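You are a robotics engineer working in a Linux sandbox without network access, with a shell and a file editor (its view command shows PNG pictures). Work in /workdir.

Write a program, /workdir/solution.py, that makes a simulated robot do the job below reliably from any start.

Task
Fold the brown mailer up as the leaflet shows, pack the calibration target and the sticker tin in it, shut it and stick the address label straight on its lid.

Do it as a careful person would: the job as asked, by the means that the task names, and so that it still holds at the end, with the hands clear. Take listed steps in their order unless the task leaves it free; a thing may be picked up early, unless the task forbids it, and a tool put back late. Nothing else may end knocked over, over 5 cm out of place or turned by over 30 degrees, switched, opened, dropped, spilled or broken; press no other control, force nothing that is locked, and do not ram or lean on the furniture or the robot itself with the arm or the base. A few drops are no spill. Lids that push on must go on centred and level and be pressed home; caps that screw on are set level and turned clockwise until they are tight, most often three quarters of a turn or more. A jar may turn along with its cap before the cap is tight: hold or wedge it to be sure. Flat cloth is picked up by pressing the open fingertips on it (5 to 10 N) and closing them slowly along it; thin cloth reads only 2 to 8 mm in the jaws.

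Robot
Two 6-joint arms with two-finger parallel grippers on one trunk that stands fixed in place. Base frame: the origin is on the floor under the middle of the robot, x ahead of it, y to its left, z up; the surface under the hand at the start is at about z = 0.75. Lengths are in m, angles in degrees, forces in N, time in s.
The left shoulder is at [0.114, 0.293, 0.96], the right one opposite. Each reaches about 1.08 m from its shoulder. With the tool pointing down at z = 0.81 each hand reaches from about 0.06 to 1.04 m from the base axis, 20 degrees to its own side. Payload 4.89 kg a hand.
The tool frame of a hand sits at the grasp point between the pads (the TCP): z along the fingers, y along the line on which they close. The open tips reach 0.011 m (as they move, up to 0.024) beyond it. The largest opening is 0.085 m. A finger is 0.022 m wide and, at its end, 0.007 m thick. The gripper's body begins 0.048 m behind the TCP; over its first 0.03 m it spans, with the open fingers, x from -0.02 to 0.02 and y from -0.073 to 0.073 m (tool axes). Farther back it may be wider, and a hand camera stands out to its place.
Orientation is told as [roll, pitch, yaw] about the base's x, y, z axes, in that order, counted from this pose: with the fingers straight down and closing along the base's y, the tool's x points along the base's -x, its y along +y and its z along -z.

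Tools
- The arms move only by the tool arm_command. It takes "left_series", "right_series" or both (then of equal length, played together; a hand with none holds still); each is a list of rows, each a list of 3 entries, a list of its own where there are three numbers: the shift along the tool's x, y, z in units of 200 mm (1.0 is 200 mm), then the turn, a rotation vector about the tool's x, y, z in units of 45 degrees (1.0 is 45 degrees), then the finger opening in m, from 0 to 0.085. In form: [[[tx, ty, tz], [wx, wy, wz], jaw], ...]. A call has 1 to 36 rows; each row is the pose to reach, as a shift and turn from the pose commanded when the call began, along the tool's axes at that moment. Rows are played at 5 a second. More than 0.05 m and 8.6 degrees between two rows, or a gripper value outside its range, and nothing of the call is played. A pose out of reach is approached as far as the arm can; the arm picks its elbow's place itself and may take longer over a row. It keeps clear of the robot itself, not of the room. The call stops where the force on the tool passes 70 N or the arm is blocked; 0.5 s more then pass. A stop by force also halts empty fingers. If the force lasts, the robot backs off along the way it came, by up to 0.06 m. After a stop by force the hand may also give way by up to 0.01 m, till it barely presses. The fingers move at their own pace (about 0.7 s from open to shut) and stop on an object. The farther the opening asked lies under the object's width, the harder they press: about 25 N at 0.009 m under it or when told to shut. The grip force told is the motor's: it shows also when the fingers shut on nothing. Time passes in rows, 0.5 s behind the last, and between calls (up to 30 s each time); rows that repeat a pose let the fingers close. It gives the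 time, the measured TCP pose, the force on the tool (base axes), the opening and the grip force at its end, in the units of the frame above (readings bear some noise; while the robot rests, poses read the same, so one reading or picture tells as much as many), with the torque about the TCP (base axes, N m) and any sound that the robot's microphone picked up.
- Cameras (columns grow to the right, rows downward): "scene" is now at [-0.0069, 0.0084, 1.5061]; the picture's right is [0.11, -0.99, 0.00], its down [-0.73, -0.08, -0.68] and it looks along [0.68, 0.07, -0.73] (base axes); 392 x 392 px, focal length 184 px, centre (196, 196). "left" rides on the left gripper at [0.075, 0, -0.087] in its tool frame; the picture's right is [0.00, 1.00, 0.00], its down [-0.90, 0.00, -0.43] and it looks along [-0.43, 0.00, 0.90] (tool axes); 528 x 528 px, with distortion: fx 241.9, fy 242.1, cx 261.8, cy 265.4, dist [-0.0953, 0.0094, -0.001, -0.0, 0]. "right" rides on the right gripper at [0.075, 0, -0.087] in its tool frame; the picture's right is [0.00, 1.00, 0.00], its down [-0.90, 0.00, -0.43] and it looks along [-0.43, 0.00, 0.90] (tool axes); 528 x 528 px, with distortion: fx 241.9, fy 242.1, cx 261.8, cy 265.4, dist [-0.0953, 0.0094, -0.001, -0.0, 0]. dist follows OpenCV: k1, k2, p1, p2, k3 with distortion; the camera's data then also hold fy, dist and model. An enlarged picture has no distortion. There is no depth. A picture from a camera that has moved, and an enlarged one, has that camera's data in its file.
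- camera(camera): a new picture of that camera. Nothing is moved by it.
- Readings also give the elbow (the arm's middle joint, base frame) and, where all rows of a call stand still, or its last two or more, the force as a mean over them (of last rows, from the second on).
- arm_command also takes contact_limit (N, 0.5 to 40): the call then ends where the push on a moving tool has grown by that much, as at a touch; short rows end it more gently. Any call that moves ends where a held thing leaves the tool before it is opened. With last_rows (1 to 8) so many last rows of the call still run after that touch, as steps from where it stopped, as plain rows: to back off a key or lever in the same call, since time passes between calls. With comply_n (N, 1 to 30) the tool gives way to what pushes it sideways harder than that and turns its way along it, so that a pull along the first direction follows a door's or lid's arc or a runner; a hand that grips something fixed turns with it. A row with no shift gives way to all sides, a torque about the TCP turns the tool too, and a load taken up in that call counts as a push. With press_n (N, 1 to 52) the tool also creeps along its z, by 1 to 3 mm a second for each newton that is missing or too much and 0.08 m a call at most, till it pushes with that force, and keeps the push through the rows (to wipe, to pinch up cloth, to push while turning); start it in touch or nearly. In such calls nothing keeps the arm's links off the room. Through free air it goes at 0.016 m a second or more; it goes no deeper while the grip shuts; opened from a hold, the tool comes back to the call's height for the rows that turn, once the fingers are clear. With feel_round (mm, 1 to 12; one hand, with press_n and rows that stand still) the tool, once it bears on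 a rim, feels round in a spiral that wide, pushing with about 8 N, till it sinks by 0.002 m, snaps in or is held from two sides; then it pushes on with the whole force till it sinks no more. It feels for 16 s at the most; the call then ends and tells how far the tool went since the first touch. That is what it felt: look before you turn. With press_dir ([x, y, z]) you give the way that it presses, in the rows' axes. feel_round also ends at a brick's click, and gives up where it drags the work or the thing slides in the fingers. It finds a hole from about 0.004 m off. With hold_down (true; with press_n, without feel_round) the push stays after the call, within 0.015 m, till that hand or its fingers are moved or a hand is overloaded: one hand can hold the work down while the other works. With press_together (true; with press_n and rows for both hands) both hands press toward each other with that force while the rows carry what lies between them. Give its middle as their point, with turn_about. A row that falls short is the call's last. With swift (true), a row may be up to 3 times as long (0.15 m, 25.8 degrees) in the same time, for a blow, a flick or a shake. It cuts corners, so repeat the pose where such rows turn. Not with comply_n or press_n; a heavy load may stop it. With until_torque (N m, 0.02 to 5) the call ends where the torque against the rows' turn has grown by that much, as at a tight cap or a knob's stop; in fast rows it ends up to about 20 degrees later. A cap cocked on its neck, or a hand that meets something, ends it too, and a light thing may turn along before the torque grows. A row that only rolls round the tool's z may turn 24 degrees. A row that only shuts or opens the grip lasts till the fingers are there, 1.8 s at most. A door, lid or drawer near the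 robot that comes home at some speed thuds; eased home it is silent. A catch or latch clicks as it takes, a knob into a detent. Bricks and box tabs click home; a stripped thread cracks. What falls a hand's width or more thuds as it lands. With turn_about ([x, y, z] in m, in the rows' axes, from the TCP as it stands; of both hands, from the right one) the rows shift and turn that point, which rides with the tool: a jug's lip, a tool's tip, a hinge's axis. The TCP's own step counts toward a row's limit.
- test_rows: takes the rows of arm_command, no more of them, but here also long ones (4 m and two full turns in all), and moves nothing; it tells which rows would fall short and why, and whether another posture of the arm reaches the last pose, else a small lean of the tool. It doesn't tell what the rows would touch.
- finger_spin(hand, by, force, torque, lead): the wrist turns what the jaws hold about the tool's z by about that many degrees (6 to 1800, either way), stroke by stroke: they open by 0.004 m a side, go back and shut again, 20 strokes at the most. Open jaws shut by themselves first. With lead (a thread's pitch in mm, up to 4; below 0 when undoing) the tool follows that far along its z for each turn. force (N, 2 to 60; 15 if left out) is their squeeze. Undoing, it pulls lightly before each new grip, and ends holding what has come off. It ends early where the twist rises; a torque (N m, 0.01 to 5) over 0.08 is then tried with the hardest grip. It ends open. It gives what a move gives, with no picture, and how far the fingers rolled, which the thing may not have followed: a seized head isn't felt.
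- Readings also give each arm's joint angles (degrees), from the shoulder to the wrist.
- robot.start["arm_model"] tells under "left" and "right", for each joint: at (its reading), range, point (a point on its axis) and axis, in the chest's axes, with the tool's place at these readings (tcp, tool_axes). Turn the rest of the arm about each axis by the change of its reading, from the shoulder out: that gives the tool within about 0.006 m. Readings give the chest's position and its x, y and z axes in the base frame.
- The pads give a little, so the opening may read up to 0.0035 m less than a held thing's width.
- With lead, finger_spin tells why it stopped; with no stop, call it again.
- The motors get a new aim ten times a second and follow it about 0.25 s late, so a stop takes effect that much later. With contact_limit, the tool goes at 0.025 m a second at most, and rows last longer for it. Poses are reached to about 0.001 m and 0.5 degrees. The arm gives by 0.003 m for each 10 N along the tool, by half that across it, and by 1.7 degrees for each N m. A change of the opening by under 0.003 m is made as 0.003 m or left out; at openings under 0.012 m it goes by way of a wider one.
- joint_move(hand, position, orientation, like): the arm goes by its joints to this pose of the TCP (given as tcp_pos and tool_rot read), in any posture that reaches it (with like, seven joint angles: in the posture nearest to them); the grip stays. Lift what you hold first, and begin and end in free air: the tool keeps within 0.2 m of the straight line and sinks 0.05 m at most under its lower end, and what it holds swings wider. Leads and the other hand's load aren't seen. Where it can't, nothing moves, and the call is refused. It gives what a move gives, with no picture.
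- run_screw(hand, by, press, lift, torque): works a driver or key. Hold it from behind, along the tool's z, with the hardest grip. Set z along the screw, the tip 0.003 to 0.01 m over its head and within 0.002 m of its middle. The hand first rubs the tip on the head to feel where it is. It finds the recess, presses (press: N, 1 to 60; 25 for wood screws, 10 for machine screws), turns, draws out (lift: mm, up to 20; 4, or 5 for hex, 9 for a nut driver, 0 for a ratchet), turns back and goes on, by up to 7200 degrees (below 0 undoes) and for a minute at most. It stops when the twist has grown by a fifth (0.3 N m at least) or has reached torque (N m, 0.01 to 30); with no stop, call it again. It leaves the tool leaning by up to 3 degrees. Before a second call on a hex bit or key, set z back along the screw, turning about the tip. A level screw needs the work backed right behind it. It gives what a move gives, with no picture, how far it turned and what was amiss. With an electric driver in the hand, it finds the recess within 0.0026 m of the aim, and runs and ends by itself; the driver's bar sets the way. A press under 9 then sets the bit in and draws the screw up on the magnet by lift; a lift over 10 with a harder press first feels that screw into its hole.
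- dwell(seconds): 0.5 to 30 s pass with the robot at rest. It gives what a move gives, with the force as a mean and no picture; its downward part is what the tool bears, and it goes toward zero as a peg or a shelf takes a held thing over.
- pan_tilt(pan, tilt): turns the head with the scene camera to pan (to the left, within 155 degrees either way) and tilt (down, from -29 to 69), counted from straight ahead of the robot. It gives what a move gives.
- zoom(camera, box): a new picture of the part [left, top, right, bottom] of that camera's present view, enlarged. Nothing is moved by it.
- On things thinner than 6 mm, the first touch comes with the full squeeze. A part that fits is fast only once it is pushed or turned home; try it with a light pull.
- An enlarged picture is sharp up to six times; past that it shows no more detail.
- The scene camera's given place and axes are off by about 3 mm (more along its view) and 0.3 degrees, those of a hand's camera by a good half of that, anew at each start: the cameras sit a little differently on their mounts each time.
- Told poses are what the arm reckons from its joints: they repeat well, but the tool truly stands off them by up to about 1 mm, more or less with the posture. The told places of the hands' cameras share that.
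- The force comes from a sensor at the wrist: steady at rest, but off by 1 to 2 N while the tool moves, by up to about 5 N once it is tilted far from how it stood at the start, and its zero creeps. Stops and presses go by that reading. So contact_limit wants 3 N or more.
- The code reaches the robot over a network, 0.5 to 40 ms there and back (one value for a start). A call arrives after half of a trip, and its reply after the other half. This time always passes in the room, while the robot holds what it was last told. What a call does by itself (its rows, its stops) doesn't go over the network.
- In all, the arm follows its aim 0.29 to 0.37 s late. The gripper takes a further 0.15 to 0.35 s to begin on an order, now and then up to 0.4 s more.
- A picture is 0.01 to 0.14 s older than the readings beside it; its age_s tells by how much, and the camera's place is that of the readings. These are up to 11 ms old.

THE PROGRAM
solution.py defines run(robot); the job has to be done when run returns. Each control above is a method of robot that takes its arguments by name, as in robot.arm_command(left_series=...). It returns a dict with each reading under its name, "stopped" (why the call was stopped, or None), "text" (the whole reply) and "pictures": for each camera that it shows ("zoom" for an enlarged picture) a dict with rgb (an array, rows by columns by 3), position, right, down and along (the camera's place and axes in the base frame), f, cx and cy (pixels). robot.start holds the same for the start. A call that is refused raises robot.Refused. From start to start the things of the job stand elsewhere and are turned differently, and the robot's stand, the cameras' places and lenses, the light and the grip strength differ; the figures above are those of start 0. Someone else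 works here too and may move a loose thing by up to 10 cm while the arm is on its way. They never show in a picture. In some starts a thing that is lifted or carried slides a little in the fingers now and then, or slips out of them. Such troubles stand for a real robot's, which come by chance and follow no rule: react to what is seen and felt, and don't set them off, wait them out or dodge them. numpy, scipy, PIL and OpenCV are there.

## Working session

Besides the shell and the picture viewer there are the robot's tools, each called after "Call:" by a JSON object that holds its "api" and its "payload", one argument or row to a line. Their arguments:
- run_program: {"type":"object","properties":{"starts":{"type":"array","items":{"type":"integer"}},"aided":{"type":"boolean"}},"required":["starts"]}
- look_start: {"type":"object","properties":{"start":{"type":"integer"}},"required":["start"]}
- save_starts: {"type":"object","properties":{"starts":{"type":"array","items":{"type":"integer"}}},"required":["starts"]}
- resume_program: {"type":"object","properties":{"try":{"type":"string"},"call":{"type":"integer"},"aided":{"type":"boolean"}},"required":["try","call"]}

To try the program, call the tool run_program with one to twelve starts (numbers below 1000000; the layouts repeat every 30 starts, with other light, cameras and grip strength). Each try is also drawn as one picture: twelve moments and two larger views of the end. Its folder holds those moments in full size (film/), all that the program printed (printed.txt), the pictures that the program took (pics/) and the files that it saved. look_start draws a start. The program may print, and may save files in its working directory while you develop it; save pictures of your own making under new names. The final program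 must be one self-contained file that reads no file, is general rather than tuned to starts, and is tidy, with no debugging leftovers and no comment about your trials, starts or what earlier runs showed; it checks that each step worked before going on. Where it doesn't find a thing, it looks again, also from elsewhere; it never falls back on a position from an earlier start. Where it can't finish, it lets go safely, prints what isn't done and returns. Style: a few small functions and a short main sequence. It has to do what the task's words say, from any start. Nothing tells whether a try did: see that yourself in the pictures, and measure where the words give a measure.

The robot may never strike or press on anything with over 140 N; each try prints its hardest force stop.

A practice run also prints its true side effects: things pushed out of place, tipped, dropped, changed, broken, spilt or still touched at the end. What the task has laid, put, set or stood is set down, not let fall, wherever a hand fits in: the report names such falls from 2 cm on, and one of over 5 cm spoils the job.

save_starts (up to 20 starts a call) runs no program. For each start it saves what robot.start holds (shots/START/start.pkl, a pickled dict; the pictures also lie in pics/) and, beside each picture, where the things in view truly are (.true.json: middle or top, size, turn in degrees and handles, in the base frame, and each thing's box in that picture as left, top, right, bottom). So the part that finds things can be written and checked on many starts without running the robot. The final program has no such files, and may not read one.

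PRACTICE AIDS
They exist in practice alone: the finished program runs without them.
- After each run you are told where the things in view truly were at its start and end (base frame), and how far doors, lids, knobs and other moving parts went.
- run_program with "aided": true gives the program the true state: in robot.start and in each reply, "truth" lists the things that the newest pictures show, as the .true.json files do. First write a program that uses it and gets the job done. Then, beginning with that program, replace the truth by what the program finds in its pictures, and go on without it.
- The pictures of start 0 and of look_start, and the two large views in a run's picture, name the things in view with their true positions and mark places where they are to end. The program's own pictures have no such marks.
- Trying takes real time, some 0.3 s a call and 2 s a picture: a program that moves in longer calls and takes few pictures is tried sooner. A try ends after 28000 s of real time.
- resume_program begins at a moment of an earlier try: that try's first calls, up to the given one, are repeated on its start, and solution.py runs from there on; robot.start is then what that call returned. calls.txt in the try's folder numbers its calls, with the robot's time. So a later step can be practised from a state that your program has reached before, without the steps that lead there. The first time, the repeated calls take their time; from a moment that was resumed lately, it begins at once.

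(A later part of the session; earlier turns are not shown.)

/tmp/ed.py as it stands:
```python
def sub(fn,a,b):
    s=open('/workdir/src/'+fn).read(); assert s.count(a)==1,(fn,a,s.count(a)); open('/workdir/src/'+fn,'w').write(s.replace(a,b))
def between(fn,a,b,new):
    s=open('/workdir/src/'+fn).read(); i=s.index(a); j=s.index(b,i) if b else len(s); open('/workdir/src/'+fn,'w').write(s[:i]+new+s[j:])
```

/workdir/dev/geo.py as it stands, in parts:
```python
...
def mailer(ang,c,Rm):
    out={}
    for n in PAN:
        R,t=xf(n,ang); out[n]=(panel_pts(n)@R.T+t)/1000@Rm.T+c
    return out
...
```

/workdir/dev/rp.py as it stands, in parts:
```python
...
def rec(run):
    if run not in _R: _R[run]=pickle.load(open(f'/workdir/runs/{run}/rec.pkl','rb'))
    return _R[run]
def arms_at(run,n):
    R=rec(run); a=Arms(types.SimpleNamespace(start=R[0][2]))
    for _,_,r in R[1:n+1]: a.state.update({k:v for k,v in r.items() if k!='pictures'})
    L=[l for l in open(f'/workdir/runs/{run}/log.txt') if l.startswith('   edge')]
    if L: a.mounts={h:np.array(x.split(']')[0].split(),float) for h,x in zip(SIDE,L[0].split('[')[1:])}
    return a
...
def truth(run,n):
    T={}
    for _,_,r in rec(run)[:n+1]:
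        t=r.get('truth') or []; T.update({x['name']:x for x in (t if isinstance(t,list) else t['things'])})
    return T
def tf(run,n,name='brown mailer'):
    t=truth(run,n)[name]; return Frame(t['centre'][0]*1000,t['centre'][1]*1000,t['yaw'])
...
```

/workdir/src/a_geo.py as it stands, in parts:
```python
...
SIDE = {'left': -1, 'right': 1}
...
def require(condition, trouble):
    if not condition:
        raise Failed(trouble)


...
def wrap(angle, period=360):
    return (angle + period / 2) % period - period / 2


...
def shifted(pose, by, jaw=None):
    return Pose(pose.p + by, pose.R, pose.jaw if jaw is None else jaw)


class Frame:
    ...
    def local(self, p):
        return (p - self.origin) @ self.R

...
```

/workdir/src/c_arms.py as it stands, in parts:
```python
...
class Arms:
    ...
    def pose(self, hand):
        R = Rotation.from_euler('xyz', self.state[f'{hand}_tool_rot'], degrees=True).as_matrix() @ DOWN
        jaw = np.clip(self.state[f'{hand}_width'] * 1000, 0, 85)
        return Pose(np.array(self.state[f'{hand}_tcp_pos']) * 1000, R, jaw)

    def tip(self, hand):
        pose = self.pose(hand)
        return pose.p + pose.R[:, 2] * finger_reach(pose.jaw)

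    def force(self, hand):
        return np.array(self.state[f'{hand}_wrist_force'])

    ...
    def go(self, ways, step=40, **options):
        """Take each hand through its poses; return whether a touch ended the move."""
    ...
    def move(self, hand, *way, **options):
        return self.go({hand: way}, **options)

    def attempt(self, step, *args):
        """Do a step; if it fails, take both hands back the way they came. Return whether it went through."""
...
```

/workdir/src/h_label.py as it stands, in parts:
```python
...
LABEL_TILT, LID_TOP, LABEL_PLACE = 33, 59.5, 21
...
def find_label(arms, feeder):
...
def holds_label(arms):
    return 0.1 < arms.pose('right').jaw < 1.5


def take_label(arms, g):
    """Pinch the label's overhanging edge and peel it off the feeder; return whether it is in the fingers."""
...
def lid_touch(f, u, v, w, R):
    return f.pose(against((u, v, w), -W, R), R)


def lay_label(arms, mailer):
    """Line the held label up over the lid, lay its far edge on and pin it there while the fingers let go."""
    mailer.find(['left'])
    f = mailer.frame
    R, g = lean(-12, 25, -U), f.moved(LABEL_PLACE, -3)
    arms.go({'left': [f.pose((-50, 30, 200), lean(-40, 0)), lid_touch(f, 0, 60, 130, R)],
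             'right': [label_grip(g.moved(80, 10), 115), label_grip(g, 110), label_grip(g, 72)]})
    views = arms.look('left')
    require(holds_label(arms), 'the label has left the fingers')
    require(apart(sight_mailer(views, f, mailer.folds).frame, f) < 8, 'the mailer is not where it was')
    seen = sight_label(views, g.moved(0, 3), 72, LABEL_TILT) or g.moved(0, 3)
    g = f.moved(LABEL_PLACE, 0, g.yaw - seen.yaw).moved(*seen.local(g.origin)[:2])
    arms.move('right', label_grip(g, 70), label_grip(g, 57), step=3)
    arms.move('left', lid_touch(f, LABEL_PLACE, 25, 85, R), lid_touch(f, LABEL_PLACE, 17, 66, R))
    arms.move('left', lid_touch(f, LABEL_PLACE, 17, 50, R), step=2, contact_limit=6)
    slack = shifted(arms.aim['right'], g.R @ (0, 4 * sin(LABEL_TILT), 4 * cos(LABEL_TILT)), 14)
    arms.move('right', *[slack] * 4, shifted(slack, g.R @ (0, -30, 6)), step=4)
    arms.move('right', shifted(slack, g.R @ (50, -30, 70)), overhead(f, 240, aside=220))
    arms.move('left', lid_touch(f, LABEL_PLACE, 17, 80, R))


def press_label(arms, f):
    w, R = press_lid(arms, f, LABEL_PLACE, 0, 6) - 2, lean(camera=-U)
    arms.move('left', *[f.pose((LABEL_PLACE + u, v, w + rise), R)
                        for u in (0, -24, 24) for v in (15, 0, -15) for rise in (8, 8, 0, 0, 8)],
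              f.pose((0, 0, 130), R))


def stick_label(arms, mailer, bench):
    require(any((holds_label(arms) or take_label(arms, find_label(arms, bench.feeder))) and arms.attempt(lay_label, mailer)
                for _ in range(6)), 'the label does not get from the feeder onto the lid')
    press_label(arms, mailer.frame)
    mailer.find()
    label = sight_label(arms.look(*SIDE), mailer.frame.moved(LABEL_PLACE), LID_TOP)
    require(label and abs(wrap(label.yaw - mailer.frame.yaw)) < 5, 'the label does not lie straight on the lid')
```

```bash
cd /workdir; cat dev/mk.sh dev/hook.py dev/rp.py dev/lg.sh dev/ed.py; tail -n 45 runs/054_start8/log.txt
```

```text
#!/bin/bash
# mk.sh [final | "STOP_AT list" "REPLAY tuple"]
cd /workdir; cat src/[a-z]_*.py > solution.py
[ "$1" = final ] && exit
cat dev/hook.py >> solution.py; echo "STOP_AT = ${1:-[]}; REPLAY = ${2:-None}" >> solution.py
python3 -m pyflakes solution.py 2>/dev/null | grep -v "_P\b"; python3 -m py_compile solution.py


# ================= dev hooks
import pickle as _pk, time as _tm, traceback as _tb
_LOG = []
def log(*a):
    _LOG.append(' '.join(str(x) for x in a))
    if _P.echo: print(_LOG[-1])
    else: open('log.txt', 'w').write('\n'.join(_LOG) + '\n')
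def _pack(r):
    r = dict(r)
    if r.get('pictures'): r['pictures'] = {k: {**p, 'rgb': cv2.imencode('.png', np.ascontiguousarray(p['rgb']))[1]} for k, p in r['pictures'].items()}
    return r
def _unpack(r):
    r = dict(r)
    if r.get('pictures'): r['pictures'] = {k: {**p, 'rgb': cv2.imdecode(p['rgb'], 1)} for k, p in r['pictures'].items()}
    return r
class _Stop(BaseException): pass
class _Proxy:
    def __init__(s, robot, old=None, upto=0):
        s.r, s.n, s.old, s.upto, s.truth, s.t = robot, 0, old, upto, {}, 0
        s.echo = False; s.Refused = robot.Refused if robot else ZeroDivisionError
        s.rec = [old[0] if old else ('start', {}, _pack(robot.start))]; s.start = _unpack(s.rec[0][2]); s.see(s.start)
    def see(s, r):
        T = r.get('truth') or []; T = T if isinstance(T, list) else T['things']
        s.truth.update({t['name']: t for t in T}); s.t = r.get('time_s', s.t)
    def __getattr__(s, name):
        def call(**kw):
            s.n += 1
            if s.n <= s.upto:
                if s.old[s.n][0] != name: log('!! replay mismatch', s.n, name, s.old[s.n][0]); raise _Stop
                s.rec.append(s.old[s.n]); r = _unpack(s.old[s.n][2])
            else:
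                if not s.r: raise _Stop
                try: r = getattr(s.r, name)(**kw)
                except s.Refused as e: log(f'#{s.n} REFUSED', e); raise
                s.rec.append((name, kw, _pack(r)))
            s.see(r)
            heard = [l for l in r['text'].split('\n') if 'heard' in l or 'out of reach' in l]
            big = [f'{h[0]}F{np.round(r[h + "_wrist_force"])}' for h in SIDE if h + '_wrist_force' in r and np.linalg.norm(r[h + '_wrist_force']) > 36 and name != 'camera']
            if r.get('stopped') or heard or big: log(f'   #{s.n}', str(r.get('stopped') or '')[:70], *[h[:60] for h in heard], *big)
            return r
        return call
_NAMES = {'front wall': 'front', 'back wall': 'back', 'lid': 'lid', 'tuck flap': 'tuck', **{f'{h} {a}': f'{h[0].upper()}{b}' for h in SIDE for a, b in (('outer wall', 'out'), ('wall top', 'top'), ('inner wall', 'in'), ('front ear', 'fe'), ('back ear', 'be'), ('lid wing', 'wing'))}}
def _tf(name):
    t = _P.truth.get(name); return t and Frame(t['centre'][0] * 1000, t['centre'][1] * 1000, t['yaw'])
def _err(f, name, per=360):
    g = _tf(name)
    if not f: return 'None'
    return '(%.1f,%.1f,%.1f)' % (f.x, f.y, f.yaw) + (' err(%.1f,%.1f,%.1f)' % (*g.local(f.origin)[:2], wrap(f.yaw - g.yaw, per)) + (' tilt%d' % _P.truth[name]['tilt'] if _P.truth[name]['tilt'] else '') if g else '')
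def _folds(): return ' '.join(f"{_NAMES.get(n[13:], n[13:])}{t['now']:.0f}" for n, t in _P.truth.items() if abs(t.get('now', 0)) > 1.5)
def _wrap(name, before=None, after=None):
    fn = globals().get(name)
    if not fn: return
    def w(*a, **k):
        if before: before(*a, **k)
        r = fn(*a, **k)
        if after: after(r, *a, **k)
        return r
    globals()[name] = w
def _step(name):
    def before(*a, **k):
        tag = name + ''.join(' ' + (x if isinstance(x, str) else x.name) for x in a if isinstance(x, (str, Item)))
        log(f'#{_P.n} {_P.t:.0f}s {tag}')
        if tag in STOP_AT: raise _Stop
    _wrap(name, before)
for _n in ('survey slide_to_station slide_blank raise_front_wall crease_back_wall raise_back_wall fold_ears right_back_wall raise_side_wall lock_side_wall '
           'hold_front_wall tip_back pack pick put shut fold_wing crease_tuck close_lid stick_label take_label lay_label press_label let_go').split(): _step(_n)
_wrap('sight_mailer', after=lambda r, *a, **k: log(f'   #{_P.n} mailer', _err(r.frame, 'brown mailer'), 'sup %.2f' % r.support, *[f'{n}={v:.0f}' for n, v in r.folds.items() if v != round(v)], '|', _folds()))
_wrap('sight_item', after=lambda r, v, item, *a, **k: log(f'   #{_P.n}', item.name, _err(r, item.name, 180), 'sup %.2f' % _SUP[0]))
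_wrap('sight_label', after=lambda r, *a, **k: log(f'   #{_P.n} label', _err(r, 'address label'), 'sup %.2f' % _SUP[0]))
_wrap('find_feeder', after=lambda r, *a, **k: log(f'   #{_P.n} feeder', _err(r, 'label feeder'), 'sup %.2f' % _SUP[0]))
_wrap('survey', after=lambda r, arms: log('   edge %.1f %.1f' % (r[0].edge.x, r[0].edge.yaw), 'board', _err(r[0].board, 'kitting board', 180), 'blank', _err(r[1], 'brown mailer'), *[np.round(m, 2) for m in arms.mounts.values()]))
_wrap('sight_inside', after=lambda r, *a: log(f'   #{_P.n} inside', r if r is None else np.round(r[:2], 1)))
_wrap('press_lid', after=lambda r, *a: log(f'   #{_P.n} lid height {r:.1f}'))
_SUP = [0]
_wrap('refine', after=lambda r, *a, **k: _SUP.__setitem__(0, r.support))
_wrap('best_of', after=lambda r, *a, **k: _SUP.__setitem__(0, r.support))
_run = run
def run(robot, replay=None, echo=False):
    global _P
    replay = replay or REPLAY
    old = _pk.load(open(f'/workdir/runs/{replay[0]}/rec.pkl', 'rb')) if replay else None
    _P = _Proxy(robot, old, min(replay[1], len(old) - 1) if replay else 0); _P.echo = echo; t0 = _tm.time()
    def say(*a): log('PRINT', *a)
    globals()['print'] = print if echo else say
    try: _run(_P)
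    except _Stop: log('dev stop')
    except Exception: log(_tb.format_exc())
    log(f'end #{_P.n} {_P.t:.0f}s real {_tm.time() - t0:.0f}s cpu {_tm.process_time():.0f}s |', _folds())
    if robot: _pk.dump(_P.rec, open('rec.pkl', 'wb'))
"""offline replay helpers: S = module of the current src + hooks"""
import sys,glob,pickle,types,numpy as np
from PIL import Image
np.set_printoptions(precision=1,suppress=True,linewidth=200)
def module(run=None):
    S=types.ModuleType('S')
    src=open(f'/workdir/runs/{run}/solution.py').read() if run else ''.join(open(f).read() for f in sorted(glob.glob('/workdir/src/[a-z]_*.py')))+open('/workdir/dev/hook.py').read()
    exec(src+'\nSTOP_AT=[];REPLAY=None',S.__dict__); return S
S=module(); globals().update({k:v for k,v in S.__dict__.items() if not k.startswith('_') and k not in('run','log')})
_R={}
def rec(run):
    if run not in _R: _R[run]=pickle.load(open(f'/workdir/runs/{run}/rec.pkl','rb'))
    return _R[run]
def arms_at(run,n):
    R=rec(run); a=Arms(types.SimpleNamespace(start=R[0][2]))
    for _,_,r in R[1:n+1]: a.state.update({k:v for k,v in r.items() if k!='pictures'})
    L=[l for l in open(f'/workdir/runs/{run}/log.txt') if l.startswith('   edge')]
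    if L: a.mounts={h:np.array(x.split(']')[0].split(),float) for h,x in zip(SIDE,L[0].split('[')[1:])}
    return a
def view(run,n):
    a=arms_at(run,n); (name,pic),=S._unpack(rec(run)[n][2])['pictures'].items()
    n0=[k for k,c in enumerate(rec(run)) if c[0]=='camera' and c[1]['camera']==name][0]
    return View(name,pic,a.mounts[name],None if n==n0 else view(run,n0).white,[a.pose(h) for h in SIDE])
def truth(run,n):
    T={}
    for _,_,r in rec(run)[:n+1]:
        t=r.get('truth') or []; T.update({x['name']:x for x in (t if isinstance(t,list) else t['things'])})
    return T
def tf(run,n,name='brown mailer'):
    t=truth(run,n)[name]; return Frame(t['centre'][0]*1000,t['centre'][1]*1000,t['yaw'])
def draw(view,solids=None,cue=None,k=1):
    im=np.clip(view.rgb*200,0,255).astype(np.uint8) if cue is None else np.dstack([view.cue(cue)*255]*3).astype(np.uint8)
    im[view.clear<.5]=im[view.clear<.5]//2+np.array([60,0,0],np.uint8)
    im=cv2.resize(im,None,fx=k,fy=k,interpolation=cv2.INTER_CUBIC)
    if solids:
        w,n=view.outline(solids)
        for q in (view.pixel(w@np.vstack(solids))+.5)*k-.5: cv2.circle(im,(int(round(q[0])),int(round(q[1]))),0,(0,255,0),-1)
    return im
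def show(ims,cols=3,out='/tmp/a.png',scale=1):
    ims=list(ims); ims+=[ims[0]*0]*(-len(ims)%cols)
    im=np.vstack([np.hstack(ims[i:i+cols]) for i in range(0,len(ims),cols)])
    Image.fromarray(cv2.resize(im,None,fx=scale,fy=scale,interpolation=cv2.INTER_AREA)).save(out)
def trace(run,a,b,f=None):
    for n in range(a,b+1):
        if n>=len(rec(run)): break
        name,kw,r=rec(run)[n]
        if name=='camera': continue
        A=arms_at(run,n); g=f or tf(run,n); T=truth(run,n)
        rows=len(kw.get('left_series') or kw.get('right_series') or [])
        hs=[h for h in SIDE if h+'_series' in kw] or list(SIDE)
        m=T.get('brown mailer'); m=m and (g.local(np.array(m['centre'])*1000)[:2].round(),round(wrap(m['yaw']-g.yaw)),m['tilt'])
        print(n,f'{r["time_s"]:.0f}s',name[:3],rows,*[f'{h[0].upper()}{g.local(A.tip(h))} F{A.force(h)@g.R} j{A.pose(h).jaw:.1f}' for h in hs],(r['stopped'] or '')[:40],'click'*('click' in r['text']),m if f else '',
              ' '.join(f"{S._NAMES.get(k[13:],k[13:])}{t['now']:.0f}" for k,t in T.items() if abs(t.get('now',0))>1.5 and abs(t['now']-truth(run,max(n-1,0)).get(k,{}).get('now',0))>1))
#!/bin/bash
# lg.sh [-s] NNN... : logs; -s = only the unusual lines
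cd /workdir; S=0; [ "$1" = -s ] && S=1 && shift
for d in $( [ -z "$1" ] && ls -d runs/* | tail -1 || for n in "$@"; do ls -d runs/${n}*; done); do echo "== $d"
python3 - $d $S <<'P'
import sys,re
d,S=sys.argv[1],int(sys.argv[2]); last={}; out=[]; seen=set()
for l in open(d+'/log.txt'):
    l=l.rstrip()
    if '|' in l:
        a,b=l.split('|'); now=dict(re.findall(r'([A-Za-z]+)(-?\d+)',b)); l=a+'|'+' '.join(k+v for k,v in now.items() if abs(int(v)-int(last.get(k,0)))>2 or l.startswith('end') and k in('lid','tuck')); last=now
    l=l.replace('the force on the tool changed by as much','touch').replace('the force on the tool changed by as muc','touch').replace('stopped in ','').replace(' hand)',')')
    if re.search(r'touch$|held thing',l) and not (S==0 and 'held' in l): continue
    if S:
        if l.startswith('#'):
            tag=l.split(' ',2)[2]
            if tag in seen and not tag.startswith('hold_front'): out.append('AGAIN '+l)
            seen.add(tag); continue
        m=re.search(r'err\(([-\d.]+),([-\d.]+),([-\d.]+)\).*sup ([\d.]+)',l)
        if m and max(abs(float(m[1])),abs(float(m[2])))<3.6 and abs(float(m[3]))<1.5 and float(m[4])>(.5 if 'feeder' in l else .68): continue
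        if 'click' in l or 'inside None' in l or 'None sup 0.[012]' in l or 'None sup 0.0' in l or '   edge' in l: continue
    out.append(l[:200])
print('\n'.join(out))
P
done
def sub(fn,a,b):
    s=open('/workdir/src/'+fn).read(); assert s.count(a)==1,(fn,a,s.count(a)); open('/workdir/src/'+fn,'w').write(s.replace(a,b))
def between(fn,a,b,new):
    s=open('/workdir/src/'+fn).read(); i=s.index(a); j=s.index(b,i) if b else len(s); open('/workdir/src/'+fn,'w').write(s[:i]+new+s[j:])
   #177 stopped in row 7 (left hand): the force on the tool changed by as much
   #182 mailer (567.9,60.4,-89.9) err(0.6,0.9,0.1) sup 0.88 lid=-5 | Lin93 Ltop87 Rfe89 Lbe89 Rin91 Rtop88 Lout90 Rout90 Rbe89 front90 back89 Lfe89 tuck-16
   #182 calibration target (576.5,89.8,179.4) err(-1.5,0.2,0.4) sup 0.97
   #182 inside [-29.4   8.6]
#182 373s pack sticker tin
   #186 mailer (567.7,60.4,-89.9) err(0.6,0.7,0.1) sup 0.88 lid=-5 | Lin93 Ltop87 Rfe89 Lbe89 Rin91 Rtop88 Lout90 Rout90 Rbe89 front90 back89 Lfe89 tuck-16
   #186 sticker tin None sup 0.00
   #186 inside None
   #189 sticker tin (676.5,340.3,109.8) err(-0.2,-1.5,-0.2) sup 0.81
#189 381s pick sticker tin
   #192 sticker tin (676.8,340.2,109.7) err(-0.4,-1.8,-0.3) sup 0.74
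#196 393s put sticker tin
   #199 sticker tin (543.1,219.7,0.2) err(-1.1,1.3,0.2) sup 0.48
   #202 mailer (567.9,59.7,-90.0) err(1.3,0.9,-0.0) sup 0.87 lid=-5 | Lin93 Ltop87 Rfe89 Lbe89 Rin91 Rtop88 Lout90 Rout90 Rbe89 front90 back89 Lfe89 tuck-16
   #205 stopped in row 8 (left hand): the force on the tool changed by as much
   #210 mailer (567.7,60.3,-90.1) err(0.7,0.7,-0.1) sup 0.88 lid=-1 | Lin93 Ltop87 Rfe89 Lbe89 Rin91 Rtop88 Lout90 Rout90 Rbe89 front90 back89 Lfe89 tuck-16
   #210 sticker tin (574.1,21.2,0.8) err(-1.1,0.8,-0.2) sup 0.81
   #210 inside [39.   6.5]
#210 412s shut
#210 412s fold_wing right
   #220 mailer (570.4,60.3,-89.8) err(0.7,1.4,0.2) sup 0.91 lid=-2 | Lin93 Ltop87 Rfe89 Lbe89 Rin91 Rtop88 Lout90 Rout90 Rbe89 front90 back90 Lfe89 Rwing94 tuck-9
#220 436s fold_wing left
   #230 mailer (572.6,60.3,-90.0) err(0.7,1.6,0.0) sup 0.91 lid=-2 | Lin93 Ltop87 Rfe89 Lbe89 Rin91 Rtop88 Lout90 Rout90 Lwing95 Rbe89 front90 back90 Lfe89 Rwing94 tuck-9
#230 460s close_lid
#230 460s crease_tuck
   #246 mailer (561.3,60.8,-90.1) err(0.2,0.3,-0.1) sup 0.98 | Lin93 Ltop87 Rfe89 Lbe89 Rin91 Rtop88 Lout90 Rout90 Lwing95 Rbe89 front89 back91 lid92 Lfe89 Rwing94 tuck88
   #248 stopped in row 13 (left hand): the force on the tool changed by as muc
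   #249 lid height 57.3
#250 511s stick_label
   #253 feeder (732.8,-352.7,262.2) err(1.7,-0.0,0.2) sup 0.61
   #256 label (674.2,-344.0,262.1) err(0.9,1.3,0.1) sup 0.92
#256 517s take_label
#260 530s lay_label
   #263 mailer (560.9,61.4,-89.9) err(-0.4,-0.1,0.1) sup 0.98 | Lin93 Ltop87 Rfe89 Lbe89 Rin91 Rtop88 Lout90 Rout90 Lwing95 Rbe89 front89 back91 lid92 Lfe89 Rwing94 tuck88
   #266 mailer (562.2,61.0,-90.2) err(0.0,1.2,-0.2) sup 0.91 | Lin93 Ltop87 Rfe89 Lbe89 Rin91 Rtop88 Lout90 Rout90 Lwing95 Rbe89 front89 back91 lid92 Lfe89 Rwing94 tuck88
   #266 label (562.2,42.4,-89.4) err(-0.4,-0.8,0.6) tilt33 sup 0.85
   #269 stopped in row 6 (left hand): the force on the tool changed by as much
#272 550s press_label
   #274 stopped in row 12 (left hand): the force on the tool changed by as muc
   #275 lid height 58.9
   #281 mailer (561.6,60.7,-90.1) err(0.3,0.6,-0.1) sup 0.99 | Lin93 Ltop87 Rfe89 Lbe89 Rin91 Rtop88 Lout90 Rout90 Lwing95 Rbe90 front89 back91 lid92 Lfe89 Rwing94 tuck88
   #284 label None sup 0.00
PRINT Stopped because the label does not lie straight on the lid. Not done: stick the label on.
#284 572s let_go
end #286 576s real 704s cpu 37s | Lin93 Ltop87 Rfe89 Lbe89 Rin91 Rtop88 Lout90 Rout90 Lwing95 Rbe90 front89 back91 lid92 Lfe89 Rwing94 tuck88
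```

```bash
cd /workdir; cat > /tmp/t.py <<'E'
import sys; sys.path.insert(0,'/workdir/dev')
from rp import *
for run,a,b in (('054_start8',264,275),('054_start19',269,280),('054_start9',260,270),('054_start15',255,280)):
    print(run)
    for n in range(a,b+1):
        if n>=len(rec(run)): break
        name,kw,r=rec(run)[n]
        A=arms_at(run,n); g=tf(run,n); T=truth(run,n); L=T['address label']
        print(n,name[:3],*[f'{h[0].upper()}{g.local(A.tip(h))} F{A.force(h)@g.R} j{A.pose(h).jaw:.1f}' for h in SIDE],(r['stopped'] or '')[:20], g.local(np.array(L['centre'])*1000), L['tilt'], round(wrap(L['yaw']-g.yaw),1))
print(L)
E
python3 /tmp/t.py; ls runs/054_start8 runs/054_start8/film | head -40
```

```text
054_start8
264 arm L[  7.7  54.3 134.6] F[ 0.6 -1.2  0.5] j0.0 R[21.  -6.1 87.5] F[ 0.8 -0.1  1.6] j0.3  [19.  2. 82.] 34 0.0
265 dwe L[  7.8  54.4 134.6] F[ 0.5 -1.   0.8] j0.0 R[20.9 -6.  87.6] F[ 0.5 -0.1  1.3] j0.3  [19.  2. 82.] 33 0.0
266 cam L[  7.8  54.4 134.6] F[ 0.5 -1.   0.8] j0.0 R[20.9 -6.  87.6] F[ 0.5 -0.1  1.3] j0.3  [19.  2. 82.] 33 0.0
267 arm L[  7.7  54.5 134.6] F[ 0.5 -0.9  0.7] j0.0 R[22.8 -7.5 73.2] F[ 0.3 -0.1  1.2] j0.3  [21.  2. 70.] 33 0.0
268 arm L[29.6 10.9 71. ] F[ 0.5 -0.   0.7] j0.0 R[22.9 -7.6 73.1] F[ 0.4 -0.   1.4] j0.3  [22.  1. 70.] 33 0.0
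269 arm L[29.5 10.7 65. ] F[ 0.9 -0.5  1.9] j0.0 R[23.1 -7.4 72.3] F[0.4 0.1 0.3] j0.3 stopped in row 6 (le [22.  1. 70.] 35 0.0
270 arm L[29.6 10.6 64.5] F[ 1.1 -0.7  0.5] j0.0 R[ 22.5 -35.3  81.4] F[0.1 0.3 1. ] j14.1  [ 21. -31.  71.] 32 1.0
271 arm L[29.8 10.6 64.6] F[ 1.3 -0.6  0.5] j0.0 R[219.7   1.6 238.3] F[-0.2 -0.6 -0.2] j0.3  [220.   8. 231.] 90 -90.0
272 arm L[29.9 11.8 84.1] F[ 0.8 -0.6 -0.5] j0.0 R[219.8   1.6 238.3] F[-0.2 -0.6 -0.4] j0.3  [220.   8. 231.] 90 -90.0
273 arm L[20.5  0.7 75.5] F[0.2 0.1 0.8] j0.0 R[219.7   1.6 238.2] F[ 0.3 -0.3 -0.2] j0.3  [220.   8. 231.] 90 -90.0
274 arm L[20.7  0.6 58.9] F[ 0.5 -0.   1.8] j0.0 R[219.8   1.6 238.3] F[-0.  -0.2 -0.2] j0.3 stopped in row 12 (l [220.   8. 231.] 90 -90.0
275 arm L[20.8 -0.5 75.4] F[-0.2  0.2  0.7] j0.0 R[219.8   1.6 238.3] F[-0.2 -0.2  0.1] j0.3  [220.   8. 231.] 90 -90.0
054_start19
269 arm L[ 10.2  53.3 135.4] F[-1.2  0.9 -0.9] j0.0 R[21.7 -8.6 89.8] F[ 1.3  1.5 -0.2] j0.3  [22.   1.4 83. ] 34 0.0
270 dwe L[ 10.   53.3 135.5] F[-0.8  0.8 -0.3] j0.0 R[21.5 -8.6 89.8] F[ 1.   1.4 -0.3] j0.3  [22.   1.4 83. ] 34 0.0
271 cam L[ 10.   53.3 135.5] F[-0.8  0.8 -0.3] j0.0 R[21.5 -8.6 89.8] F[ 1.   1.4 -0.3] j0.3  [22.   1.4 83. ] 34 0.0
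272 arm L[ 10.   53.3 135.5] F[-1.3  0.8 -0.8] j0.0 R[20.4 -7.9 75.2] F[ 0.8  2.  -0.1] j0.3  [20.9  3.4 70. ] 26 0.0
273 arm L[31.  10.  70.7] F[-1.   1.5 -0.4] j0.0 R[20.4 -7.9 75.2] F[0.6 2.  0.1] j0.3  [20.9  3.4 70. ] 26 0.0
274 arm L[30.8 10.  64.1] F[-0.8  0.6  0.6] j0.0 R[20.5 -7.4 74.1] F[ 0.8  2.6 -0.9] j0.3 stopped in row 6 (le [20.9  3.4 71. ] 48 0.0
275 arm L[30.8 11.  64. ] F[-0.8  0.8  0.1] j0.0 R[ 20.6 -33.8  84. ] F[ 0.7  2.4 -0.3] j14.0  [ 21.5 -27.6  71. ] 35 -3.0
276 arm L[30.9 11.1 63.9] F[-0.8  0.4  0.1] j0.0 R[221.4   6.8 239.4] F[-0.5 -0.1  0.8] j0.3  [221.8  11.9 228. ] 90 -89.0
277 arm L[30.6 11.9 84.3] F[-0.8  1.1 -1.4] j0.0 R[221.2   6.8 239.2] F[-0.7 -0.2  0.8] j0.3  [220.8  11.9 227. ] 90 -88.0
278 arm L[21.8  0.7 75.3] F[-0.   0.8  0.2] j0.0 R[221.2   6.9 239.2] F[-1.  -0.1  1. ] j0.3  [220.8  11.9 227. ] 90 -88.0
279 arm L[21.8  0.8 58.9] F[-0.6  0.4  1.4] j0.0 R[221.3   6.9 239.3] F[-1.1 -0.5  0.8] j0.3 stopped in row 12 (l [220.8  11.9 227. ] 90 -88.0
280 arm L[21.6  0.4 75.9] F[-0.   0.6  0. ] j0.0 R[221.3   6.9 239.2] F[-1.1 -0.3  0.8] j0.3  [220.8  11.9 227. ] 90 -88.0
054_start9
260 arm L[  9.   54.1 134.5] F[ 0.3 -0.7 -0.7] j0.0 R[20.6 -7.  89.6] F[-5.2  0.7  1.8] j0.4  [22.  3. 83.] 32 0.0
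261 dwe L[  9.1  54.2 134.7] F[ 0.3 -0.7 -0.9] j0.0 R[20.5 -7.1 89.7] F[-5.3  0.5  1.7] j0.4  [22.  3. 83.] 32 0.0
262 cam L[  9.1  54.2 134.7] F[ 0.3 -0.7 -0.9] j0.0 R[20.5 -7.1 89.7] F[-5.3  0.5  1.7] j0.4  [22.  3. 83.] 32 0.0
263 arm L[  9.1  54.2 134.7] F[ 0.1 -0.6 -0.6] j0.0 R[18.5 -6.6 74.6] F[-4.9  1.   1.8] j0.4  [20.  4. 70.] 26 0.0
264 arm L[29.3 10.6 70.9] F[ 0.2 -0.7 -0.5] j0.0 R[18.5 -6.6 74.6] F[-4.8  1.2  1.8] j0.4  [20.  4. 70.] 26 0.0
265 arm L[29.5 10.6 63.4] F[ 1.3 -0.6  1.2] j0.0 R[18.7 -5.4 73.1] F[-5.7  1.6  0.8] j0.4 stopped in row 7 (le [20.  4. 71.] 49 0.0
266 arm L[29.4 10.6 63.3] F[ 0.7 -0.5  0.6] j0.0 R[ 18.5 -33.5  82.9] F[-5.7  0.6  1. ] j14.1  [21. -0. 59.] 3 1.0
267 arm L[29.4 10.6 63.3] F[ 0.3 -0.7  0.8] j0.0 R[220.3   1.7 238.5] F[-0.2 -0.3  0.3] j0.0  [21. -0. 59.] 3 1.0
268 arm L[30.1 10.2 84.5] F[ 0.8  0.1 -1.5] j0.0 R[220.    1.9 238.6] F[-0.3 -0.1  0.6] j0.0  [21. -0. 59.] 3 1.0
269 arm L[21.6 -0.2 76. ] F[ 0.7 -0.7  0. ] j0.0 R[220.    1.7 238.6] F[ 0.2 -0.5 -0.1] j0.0  [21. -0. 59.] 3 1.0
270 arm L[21.5 -0.5 59.6] F[ 0.6 -0.3  0.8] j0.0 R[220.1   1.8 238.6] F[-0.3 -0.2  0.2] j0.0 stopped in row 11 (l [21. -0. 59.] 3 1.0
054_start15
255 arm L[ -0.1 -36.5  57.6] F[-0.1  0.5  1.6] j0.0 R[149.9   5.  239.3] F[-0.3 -0.2 -0.5] j0.0 stopped in row 13 (l [352.8  16.2  75. ] 0 0.0
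256 arm L[ -1.6 -37.   74.7] F[ 0.3  0.3 -1. ] j0.0 R[150.    5.  239.3] F[-0.4 -0.3 -0.7] j0.0  [352.8  16.2  75. ] 0 0.0
257 arm L[-152.3   -6.4  239.4] F[ 0.4 -0.2 -0.9] j0.0 R[149.9   5.  239.3] F[-0.7 -0.1 -0.6] j0.0  [352.8  16.2  75. ] 0 0.0
258 arm L[-151.9   -6.3  239.6] F[ 0.5  0.1 -0.7] j0.0 R[349.5  48.7 259.1] F[ 0.7 -0.2 -1.2] j24.0  [352.8  16.2  75. ] 0 0.0
259 dwe L[-151.9   -6.3  239.6] F[ 0.6  0.4 -0.7] j0.0 R[349.2  48.7 258.8] F[ 0.3 -0.7 -0.8] j24.0  [352.8  16.2  75. ] 0 0.0
260 cam L[-151.9   -6.3  239.6] F[ 0.6  0.4 -0.7] j0.0 R[349.2  48.7 258.8] F[ 0.3 -0.7 -0.8] j24.0  [352.8  16.2  75. ] 0 0.0
261 arm L[-151.8   -6.4  239.6] F[ 0.7  0.3 -0.4] j0.0 R[353.5 -15.9 170.6] F[ 0.2 -0.7 -0.6] j24.0  [352.8  16.2  75. ] 0 0.0
262 dwe L[-152.    -6.3  239.6] F[ 0.8  0.4 -0.5] j0.0 R[353.5 -15.8 170.5] F[ 0.4 -0.4 -0.2] j24.0  [352.8  16.2  75. ] 0 0.0
263 cam L[-152.    -6.3  239.6] F[ 0.8  0.4 -0.5] j0.0 R[353.5 -15.8 170.5] F[ 0.4 -0.4 -0.2] j24.0  [352.8  16.2  75. ] 0 0.0
264 arm L[-152.    -6.2  239.5] F[ 0.3  0.1 -0.3] j0.0 R[352.4 -20.1  91.5] F[-0.5 -2.  -1.2] j24.0  [352.8  16.2  75. ] 0 0.0
265 arm L[-151.8   -6.1  239.4] F[ 0.3  0.1 -0.3] j0.0 R[351.9   7.   80.7] F[ 0.  -1.2 -1.5] j0.3  [352.8  17.2  81. ] 13 0.0
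266 arm L[-151.8   -6.1  239.4] F[ 0.3  0.3 -0.5] j0.0 R[352.4  12.2 102.2] F[ 0.  -1.5 -1. ] j0.3  [353.7  22.2  98. ] 24 0.0
267 arm L[-151.8   -6.1  239.4] F[ 0.3  0.3 -0.3] j0.0 R[352.7  12.1 131.9] F[-0.3 -1.6 -1.3] j0.3  [353.7  22.2 127. ] 26 0.0
268 arm L[-151.8   -6.1  239.4] F[ 0.4  0.3 -0.5] j0.0 R[352.6  12.2 131.9] F[-0.4 -1.6 -1.3] j0.3  [353.7  22.2 127. ] 26 0.0
269 dwe L[-151.8   -6.1  239.4] F[ 0.3  0.1 -0.4] j0.0 R[352.6  12.2 131.9] F[-0.3 -1.7 -1.4] j0.3  [353.7  22.2 127. ] 26 0.0
270 cam L[-151.8   -6.1  239.4] F[ 0.3  0.1 -0.4] j0.0 R[352.6  12.2 131.9] F[-0.3 -1.7 -1.4] j0.3  [353.7  22.2 127. ] 26 0.0
271 arm L[  7.1  52.8 135.2] F[ 0.6 -0.3  0.3] j0.0 R[19.8 -7.5 88.2] F[ 0.1 -1.5 -0.9] j0.3  [21.   0.4 81. ] 46 0.0
272 dwe L[  7.   52.8 135.4] F[ 0.3 -0.5  0.3] j0.0 R[19.5 -7.5 88.2] F[ 0.  -1.1 -1. ] j0.3  [21.   0.4 81. ] 46 0.0
273 cam L[  7.   52.8 135.4] F[ 0.3 -0.5  0.3] j0.0 R[19.5 -7.5 88.2] F[ 0.  -1.1 -1. ] j0.3  [21.   0.4 81. ] 46 0.0
274 arm L[  7.1  52.8 135.3] F[ 0.5 -0.5  0.5] j0.0 R[19.  -7.2 73.5] F[-0.5 -1.6 -1.3] j0.3  [20.9  3.4 70. ] 29 -1.0
275 arm L[28.2 10.1 70.6] F[0.5 0.2 0.7] j0.0 R[19.1 -7.3 73.3] F[-0.6 -1.3 -1.3] j0.3  [20.9  3.4 69. ] 24 -1.0
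276 arm L[28.3 10.5 63.1] F[ 0.7 -0.9  2.1] j0.0 R[19.  -6.5 72.6] F[-0.3 -0.7 -2.3] j0.3 stopped in row 7 (le [20.9  4.4 70. ] 46 -1.0
277 arm L[28.3 10.5 63.2] F[ 0.4 -0.3  1.8] j0.0 R[ 18.9 -34.5  81.2] F[-0.2 -1.  -1.1] j14.1  [21.   0.4 60. ] 0 -1.0
278 arm L[28.1 10.5 63.1] F[-0.1 -0.8  1.9] j0.0 R[218.5   2.8 239.1] F[-0.   0.8 -0.2] j0.0  [21.   0.4 59. ] 3 -1.0
279 arm L[28.  10.3 84.4] F[ 0.5 -0.3  0.2] j0.0 R[218.4   2.9 239.1] F[-0.1  0.3 -0.1] j0.0  [21.   0.4 59. ] 3 -1.0
280 arm L[19.1 -0.2 76. ] F[0.3 0.4 0.2] j0.0 R[218.2   2.9 239.1] F[-0.3 -0.   0.3] j0.0  [21.   0.4 59. ] 3 -1.0
{'name': 'address label', 'centre': [0.606, -0.022, 0.809], 'size': [0.07, 0.044, 0.0], 'yaw': -92.0, 'tilt': 3, 'foot_top_z': [0.808, 0.811]}
runs/054_start8:
calls.txt
film
film.png
log.txt
pics
printed.txt
rec.pkl
solution.py

runs/054_start8/film:
00_0s.png
01_38s.png
02_72s.png
03_90s.png
04_123s.png
05_163s.png
06_205s.png
07_258s.png
08_322s.png
09_377s.png
10_466s.png
11_576s.png
```

```bash
cd /workdir; cat > /tmp/e.py <<'E'
import sys; sys.path.insert(0,'/workdir/dev')
from ed import *
sub('h_label.py',"""    arms.move('right', *[slack] * 4, shifted(slack, g.R @ (0, -30, 6)), step=4)
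""","""    arms.go({'right': [slack] * 9, 'left': [arms.aim['left']] * 3 + [lid_touch(f, LABEL_PLACE, 17, 54, R)]}, step=2)
    arms.move('right', shifted(slack, g.R @ (0, -30, 6)), step=4)
""")
between('h_label.py',"def stick_label","    press_label(arms, mailer.frame)","""def transfer_label(arms, mailer, feeder):
    held = holds_label(arms) or take_label(arms, find_label(arms, feeder))
    return held and arms.attempt(lay_label, mailer) and not holds_label(arms)


def stick_label(arms, mailer, bench):
    require(any(transfer_label(arms, mailer, bench.feeder) for _ in range(6)), 'the label does not get onto the lid')
""")
E
python3 /tmp/e.py; dev/mk.sh "[]" "('054_start8',260)"
```

```text
(no output)
```

Call:
{"api": "resume_program", "payload": {
  "try": "054_start8",
  "call": 260,
  "aided": true
}}

```text
start 8: the program ran to its end; ended at 604 s after 25 calls; force stops 0; side effects: none; picture: runs/055_start8/film.png
truly, at the start (base frame, m): brown mailer middle [0.626, -0.017, 0.751], turned -66.0 degrees; calibration target middle [0.752, 0.378, 0.766], turned 122.0 degrees; brown mailer inside top [0.63, -0.015, 0.753], turned -66.0 degrees; sticker tin middle [0.675, 0.34, 0.766], turned 110.0 degrees; address label middle [0.673, -0.343, 0.825], turned -98.0 degrees; kitting board middle [0.718, 0.361, 0.754], turned 117.0 degrees; brown mailer left inner wall middle [0.554, 0.149, 0.751], turned to -0.0 degrees (shut 90.0, open 0.0); brown mailer left wall top middle [0.566, 0.12, 0.751], turned to -0.0 degrees (shut 90.0, open 0.0); brown mailer right front ear middle [0.597, -0.147, 0.751], turned to -0.0 degrees (shut 90.0, open 0.0); brown mailer left back ear middle [0.656, 0.113, 0.751], turned to 0.0 degrees (shut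 90.0, open 0.0); brown mailer right inner wall middle [0.699, -0.183, 0.751], turned to -0.0 degrees (shut 90.0, open 0.0); brown mailer right wall top middle [0.686, -0.154, 0.751], turned to -0.0 degrees (shut 90.0, open 0.0); brown mailer left outer wall middle [0.579, 0.091, 0.751], turned to -0.0 degrees (shut 90.0, open 0.0); label feeder middle [0.733, -0.351, 0.787], turned -98.0 degrees; brown mailer right outer wall middle [0.673, -0.125, 0.751], turned to -0.0 degrees (shut 90.0, open 0.0); brown mailer left lid wing middle [0.733, 0.137, 0.751], turned to 0.0 degrees (shut 90.0, open 0.0)
truly, at the end (base frame, m): address label middle [0.56, 0.039, 0.809], turned -89.0 degrees; brown mailer right wall top middle [0.561, -0.024, 0.81], turned to 88.0 degrees (shut 90.0, open 0.0); brown mailer left wall top middle [0.561, 0.147, 0.81], turned to 86.6 degrees (shut 90.0, open 0.0); brown mailer right lid wing middle [0.562, -0.014, 0.786], turned to 93.8 degrees (shut 90.0, open 0.0); brown mailer right outer wall middle [0.561, -0.027, 0.781], turned to 89.5 degrees (shut 90.0, open 0.0); brown mailer left lid wing middle [0.562, 0.136, 0.786], turned to 95.2 degrees (shut 90.0, open 0.0); brown mailer right inner wall middle [0.561, -0.02, 0.782], turned to 91.3 degrees (shut 90.0, open 0.0); brown mailer left outer wall middle [0.561, 0.15, 0.781], turned to 89.5 degrees (shut 90.0, open 0.0); brown mailer left inner wall middle [0.561, 0.143, 0.782], turned to 92.7 degrees (shut 90.0, open 0.0); brown mailer lid middle [0.561, 0.061, 0.807], turned to 91.5 degrees (shut 90.0, open 0.0); brown mailer back wall middle [0.612, 0.061, 0.781], turned to 91.1 degrees (shut 90.0, open 0.0); brown mailer front wall middle [0.509, 0.062, 0.78], turned to 89.3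 degrees (shut 90.0, open 0.0); brown mailer tuck flap middle [0.512, 0.062, 0.779], turned to 88.0 degrees (shut 90.0, open 0.0); kitting board middle [0.718, 0.361, 0.754], turned 117.0 degrees; label feeder middle [0.733, -0.351, 0.787], turned -98.0 degrees
truly, parts that move: brown mailer left inner wall turns from 90 (shut) to 0 (open) degrees: -0 at the start, -0 to 109.5 on the way, 92.7 at the end; brown mailer left wall top turns from 90 (shut) to 0 (open) degrees: -0 at the start, -0 to 98.2 on the way, 86.6 at the end; brown mailer right front ear turns from 90 (shut) to 0 (open) degrees: -0 at the start, -14.8 to 111.6 on the way, 89.4 at the end; brown mailer left back ear turns from 90 (shut) to 0 (open) degrees: 0 at the start, -29.5 to 114.4 on the way, 89.4 at the end; brown mailer right inner wall turns from 90 (shut) to 0 (open) degrees: -0 at the start, -0 to 110 on the way, 91.3 at the end; brown mailer right wall top turns from 90 (shut) to 0 (open) degrees: -0 at the start, -0.9 to 94.4 on the way, 88 at the end; brown mailer left outer wall turns from 90 (shut) to 0 (open) degrees: -0 at the start, -0 to 90.4 on the way, 89.5 at the end; brown mailer right outer wall turns from 90 (shut) to 0 (open) degrees: -0 at the start, -0 to 90.4 on the way, 89.5 at the end
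```

```bash
cd /workdir; cat > dev/lt.py <<'E'
import sys; sys.path.insert(0,'/workdir/dev')
from rp import *
run,a,b=sys.argv[1],int(sys.argv[2]),int(sys.argv[3])
for n in range(a,b+1):
    if n>=len(rec(run)): break
    name,kw,r=rec(run)[n]
    if name in('camera',): continue
    A=arms_at(run,n); g=tf(run,n); T=truth(run,n); L=T['address label']
    print(n,name[:3],*[f'{h[0].upper()}{g.local(A.tip(h))} F{A.force(h)@g.R} j{A.pose(h).jaw:.1f}' for h in SIDE],(r['stopped'] or '')[:20], g.local(np.array(L['centre'])*1000), L['tilt'], round(wrap(L['yaw']-g.yaw),1))
E
python3 dev/lt.py 055_start8 267 278; tail -n 8 runs/055_start8/log.txt | cut -c1-150; dev/mk.sh "[]" "('054_start19',265)"
```

```text
267 arm L[  8.   54.3 134.3] F[ 0.1 -0.3  0.4] j0.0 R[22.9 -7.1 72.7] F[ 0.5 -0.5  1.4] j0.3  [21.  2. 70.] 33 0.0
268 arm L[29.9 11.  70.7] F[ 1.  -0.5  1.1] j0.0 R[22.9 -7.2 72.5] F[ 0.4 -0.4  1.4] j0.3  [21.  2. 70.] 33 0.0
269 arm L[29.6 10.9 64.4] F[ 0.9 -1.   2.4] j0.0 R[23.  -7.  71.5] F[ 0.1 -0.1  0.5] j0.3 stopped in row 7 (le [21.  2. 69.] 36 0.0
270 arm L[29.5 11.5 62.6] F[ 1.1 -3.2 11.2] j0.0 R[23.3 -5.  74.6] F[ 0.2 -0.3  0.8] j14.1  [22.  1. 67.] 33 1.0
271 arm L[29.5 11.6 62.6] F[ 0.9 -2.8 11. ] j0.0 R[ 23.3 -34.6  80.7] F[ 0.2 -0.   1.1] j14.1  [22. -1. 62.] 10 1.0
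272 arm L[29.5 11.6 62.6] F[ 0.6 -3.1 11.4] j0.0 R[219.5   1.  239. ] F[-0.5 -0.4 -0.1] j0.0  [22. -1. 62.] 10 1.0
273 arm L[29.5 11.7 83.8] F[ 1.2 -1.  -0.1] j0.0 R[219.1   0.7 239. ] F[-0.2 -0.5 -0.2] j0.0  [22. -1. 59.] 3 1.0
274 arm L[21.1  0.9 75.8] F[0.2 0.7 0.7] j0.0 R[219.1   0.9 238.8] F[ 0.1 -0.3  0.2] j0.0  [22. -1. 59.] 3 1.0
275 arm L[20.9  0.8 59.6] F[0.1 0.2 1. ] j0.0 R[219.2   1.  238.8] F[-0.3 -0.3  0. ] j0.0 stopped in row 10 (l [22. -1. 59.] 3 1.0
276 arm L[20.4 -0.7 75.6] F[0.  0.1 0.4] j0.0 R[219.2   1.  238.8] F[-0.2 -0.3  0.1] j0.0  [22. -1. 59.] 3 1.0
277 arm L[44.5 15.  64.8] F[0.1 0.4 0.2] j0.0 R[218.9   1.3 238.7] F[-0.2 -0.6 -0.1] j0.0  [22. -1. 59.] 3 1.0
278 arm L[ -0.5  -0.  130. ] F[0.1 0.1 0.1] j0.0 R[218.8   1.3 238.8] F[-0.1 -0.5  0.1] j0.0  [22. -1. 59.] 3 1.0
   #269 stopped in row 7 (left hand): the force on the tool changed by as much
#273 582s press_label
   #275 stopped in row 10 (left hand): the force on the tool changed by as muc
   #276 lid height 59.6
   #282 mailer (561.5,60.6,-90.1) err(0.4,0.5,-0.1) sup 0.98 | Lin93 Ltop87 Rfe89 Lbe89 Rin91 Rtop88 Lout90 Rout90 Lwing95 Rbe89 front89 back91 lid92 
   #285 label (561.3,38.5,-88.6) err(0.5,1.3,0.4) tilt3 sup 0.94
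PRINT The mailer is folded, packed, shut and labelled.
end #285 604s real 121s cpu 33s | Lin93 Ltop87 Rfe89 Lbe89 Rin91 Rtop88 Lout90 Rout90 Lwing95 Rbe89 front89 back91 lid92 Lfe89 Rwing94 tuck88
```

Call:
{"api": "resume_program", "payload": {
  "try": "054_start19",
  "call": 265,
  "aided": true
}}

```text
start 19: the program ran to its end; ended at 604 s after 25 calls; force stops 0; side effects: none; picture: runs/056_start19/film.png
truly, at the start (base frame, m): brown mailer middle [0.67, 0.088, 0.751], turned -61.0 degrees; calibration target middle [0.809, 0.395, 0.766], turned 86.0 degrees; brown mailer inside top [0.673, 0.09, 0.753], turned -61.0 degrees; sticker tin middle [0.724, 0.408, 0.766], turned 74.0 degrees; address label middle [0.652, -0.252, 0.825], turned -118.0 degrees; kitting board middle [0.771, 0.4, 0.754], turned 81.0 degrees; brown mailer right front ear middle [0.654, -0.044, 0.751], turned to -0.0 degrees (shut 90.0, open 0.0); brown mailer left inner wall middle [0.581, 0.246, 0.751], turned to -0.0 degrees (shut 90.0, open 0.0); brown mailer front wall middle [0.6, 0.049, 0.751], turned to 0.0 degrees (shut 90.0, open 0.0); brown mailer left back ear middle [0.686, 0.221, 0.751], turned to 0.0 degrees (shut 90.0, open 0.0); brown mailer left wall top middle [0.596, 0.219, 0.751], turned to -0.0 degrees (shut 90.0, open 0.0); brown mailer left lid wing middle [0.761, 0.252, 0.751], turned to 0.0 degrees (shut 90.0, open 0.0); label feeder middle [0.705, -0.281, 0.787], turned -118.0 degrees; brown mailer left outer wall middle [0.612, 0.191, 0.751], turned to -0.0 degrees (shut 90.0, open 0.0); brown mailer right outer wall middle [0.728, -0.014, 0.751], turned to -0.0 degrees (shut 90.0, open 0.0); brown mailer right wall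 top middle [0.744, -0.042, 0.751], turned to -0.0 degrees (shut 90.0, open 0.0)
truly, at the end (base frame, m): address label middle [0.555, 0.04, 0.809], turned -91.0 degrees; brown mailer right wall top middle [0.555, -0.025, 0.81], turned to 84.0 degrees (shut 90.0, open 0.0); brown mailer left wall top middle [0.557, 0.146, 0.81], turned to 88.0 degrees (shut 90.0, open 0.0); brown mailer right lid wing middle [0.556, -0.014, 0.786], turned to 95.5 degrees (shut 90.0, open 0.0); brown mailer left lid wing middle [0.558, 0.136, 0.786], turned to 95.5 degrees (shut 90.0, open 0.0); brown mailer right outer wall middle [0.555, -0.028, 0.781], turned to 89.5 degrees (shut 90.0, open 0.0); brown mailer left outer wall middle [0.557, 0.149, 0.781], turned to 89.5 degrees (shut 90.0, open 0.0); brown mailer right inner wall middle [0.555, -0.021, 0.782], turned to 95.3 degrees (shut 90.0, open 0.0); brown mailer left inner wall middle [0.557, 0.142, 0.782], turned to 91.3 degrees (shut 90.0, open 0.0); brown mailer lid middle [0.556, 0.061, 0.807], turned to 91.5 degrees (shut 90.0, open 0.0); brown mailer back wall middle [0.607, 0.06, 0.781], turned to 91.2 degrees (shut 90.0, open 0.0); brown mailer front wall middle [0.504, 0.061, 0.78], turned to 89.3 degrees (shut 90.0, open 0.0); brown mailer tuck flap middle [0.507, 0.061, 0.779], turned to 88.0 degrees (shut 90.0, open 0.0); label feeder middle [0.705, -0.281, 0.787], turned -118.0 degrees; kitting board middle [0.771, 0.4, 0.754], turned 81.0 degrees
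truly, parts that move: brown mailer right front ear turns from 90 (shut) to 0 (open) degrees: -0 at the start, -13.1 to 111.5 on the way, 89.4 at the end; brown mailer left inner wall turns from 90 (shut) to 0 (open) degrees: -0 at the start, -0 to 109.7 on the way, 91.3 at the end; brown mailer front wall turns from 90 (shut) to 0 (open) degrees: 0 at the start, -2.2 to 141.1 on the way, 89.3 at the end; brown mailer left back ear turns from 90 (shut) to 0 (open) degrees: 0 at the start, -30.9 to 113.8 on the way, 89.4 at the end; brown mailer left wall top turns from 90 (shut) to 0 (open) degrees: -0 at the start, -0 to 98.2 on the way, 88 at the end; brown mailer left lid wing turns from 90 (shut) to 0 (open) degrees: 0 at the start, 0 to 167.1 on the way, 95.5 at the end; brown mailer left outer wall turns from 90 (shut) to 0 (open) degrees: -0 at the start, -0 to 90.4 on the way, 89.5 at the end; brown mailer right outer wall turns from 90 (shut) to 0 (open) degrees: -0 at the start, -0.1 to 90.4 on the way, 89.5 at the end
```

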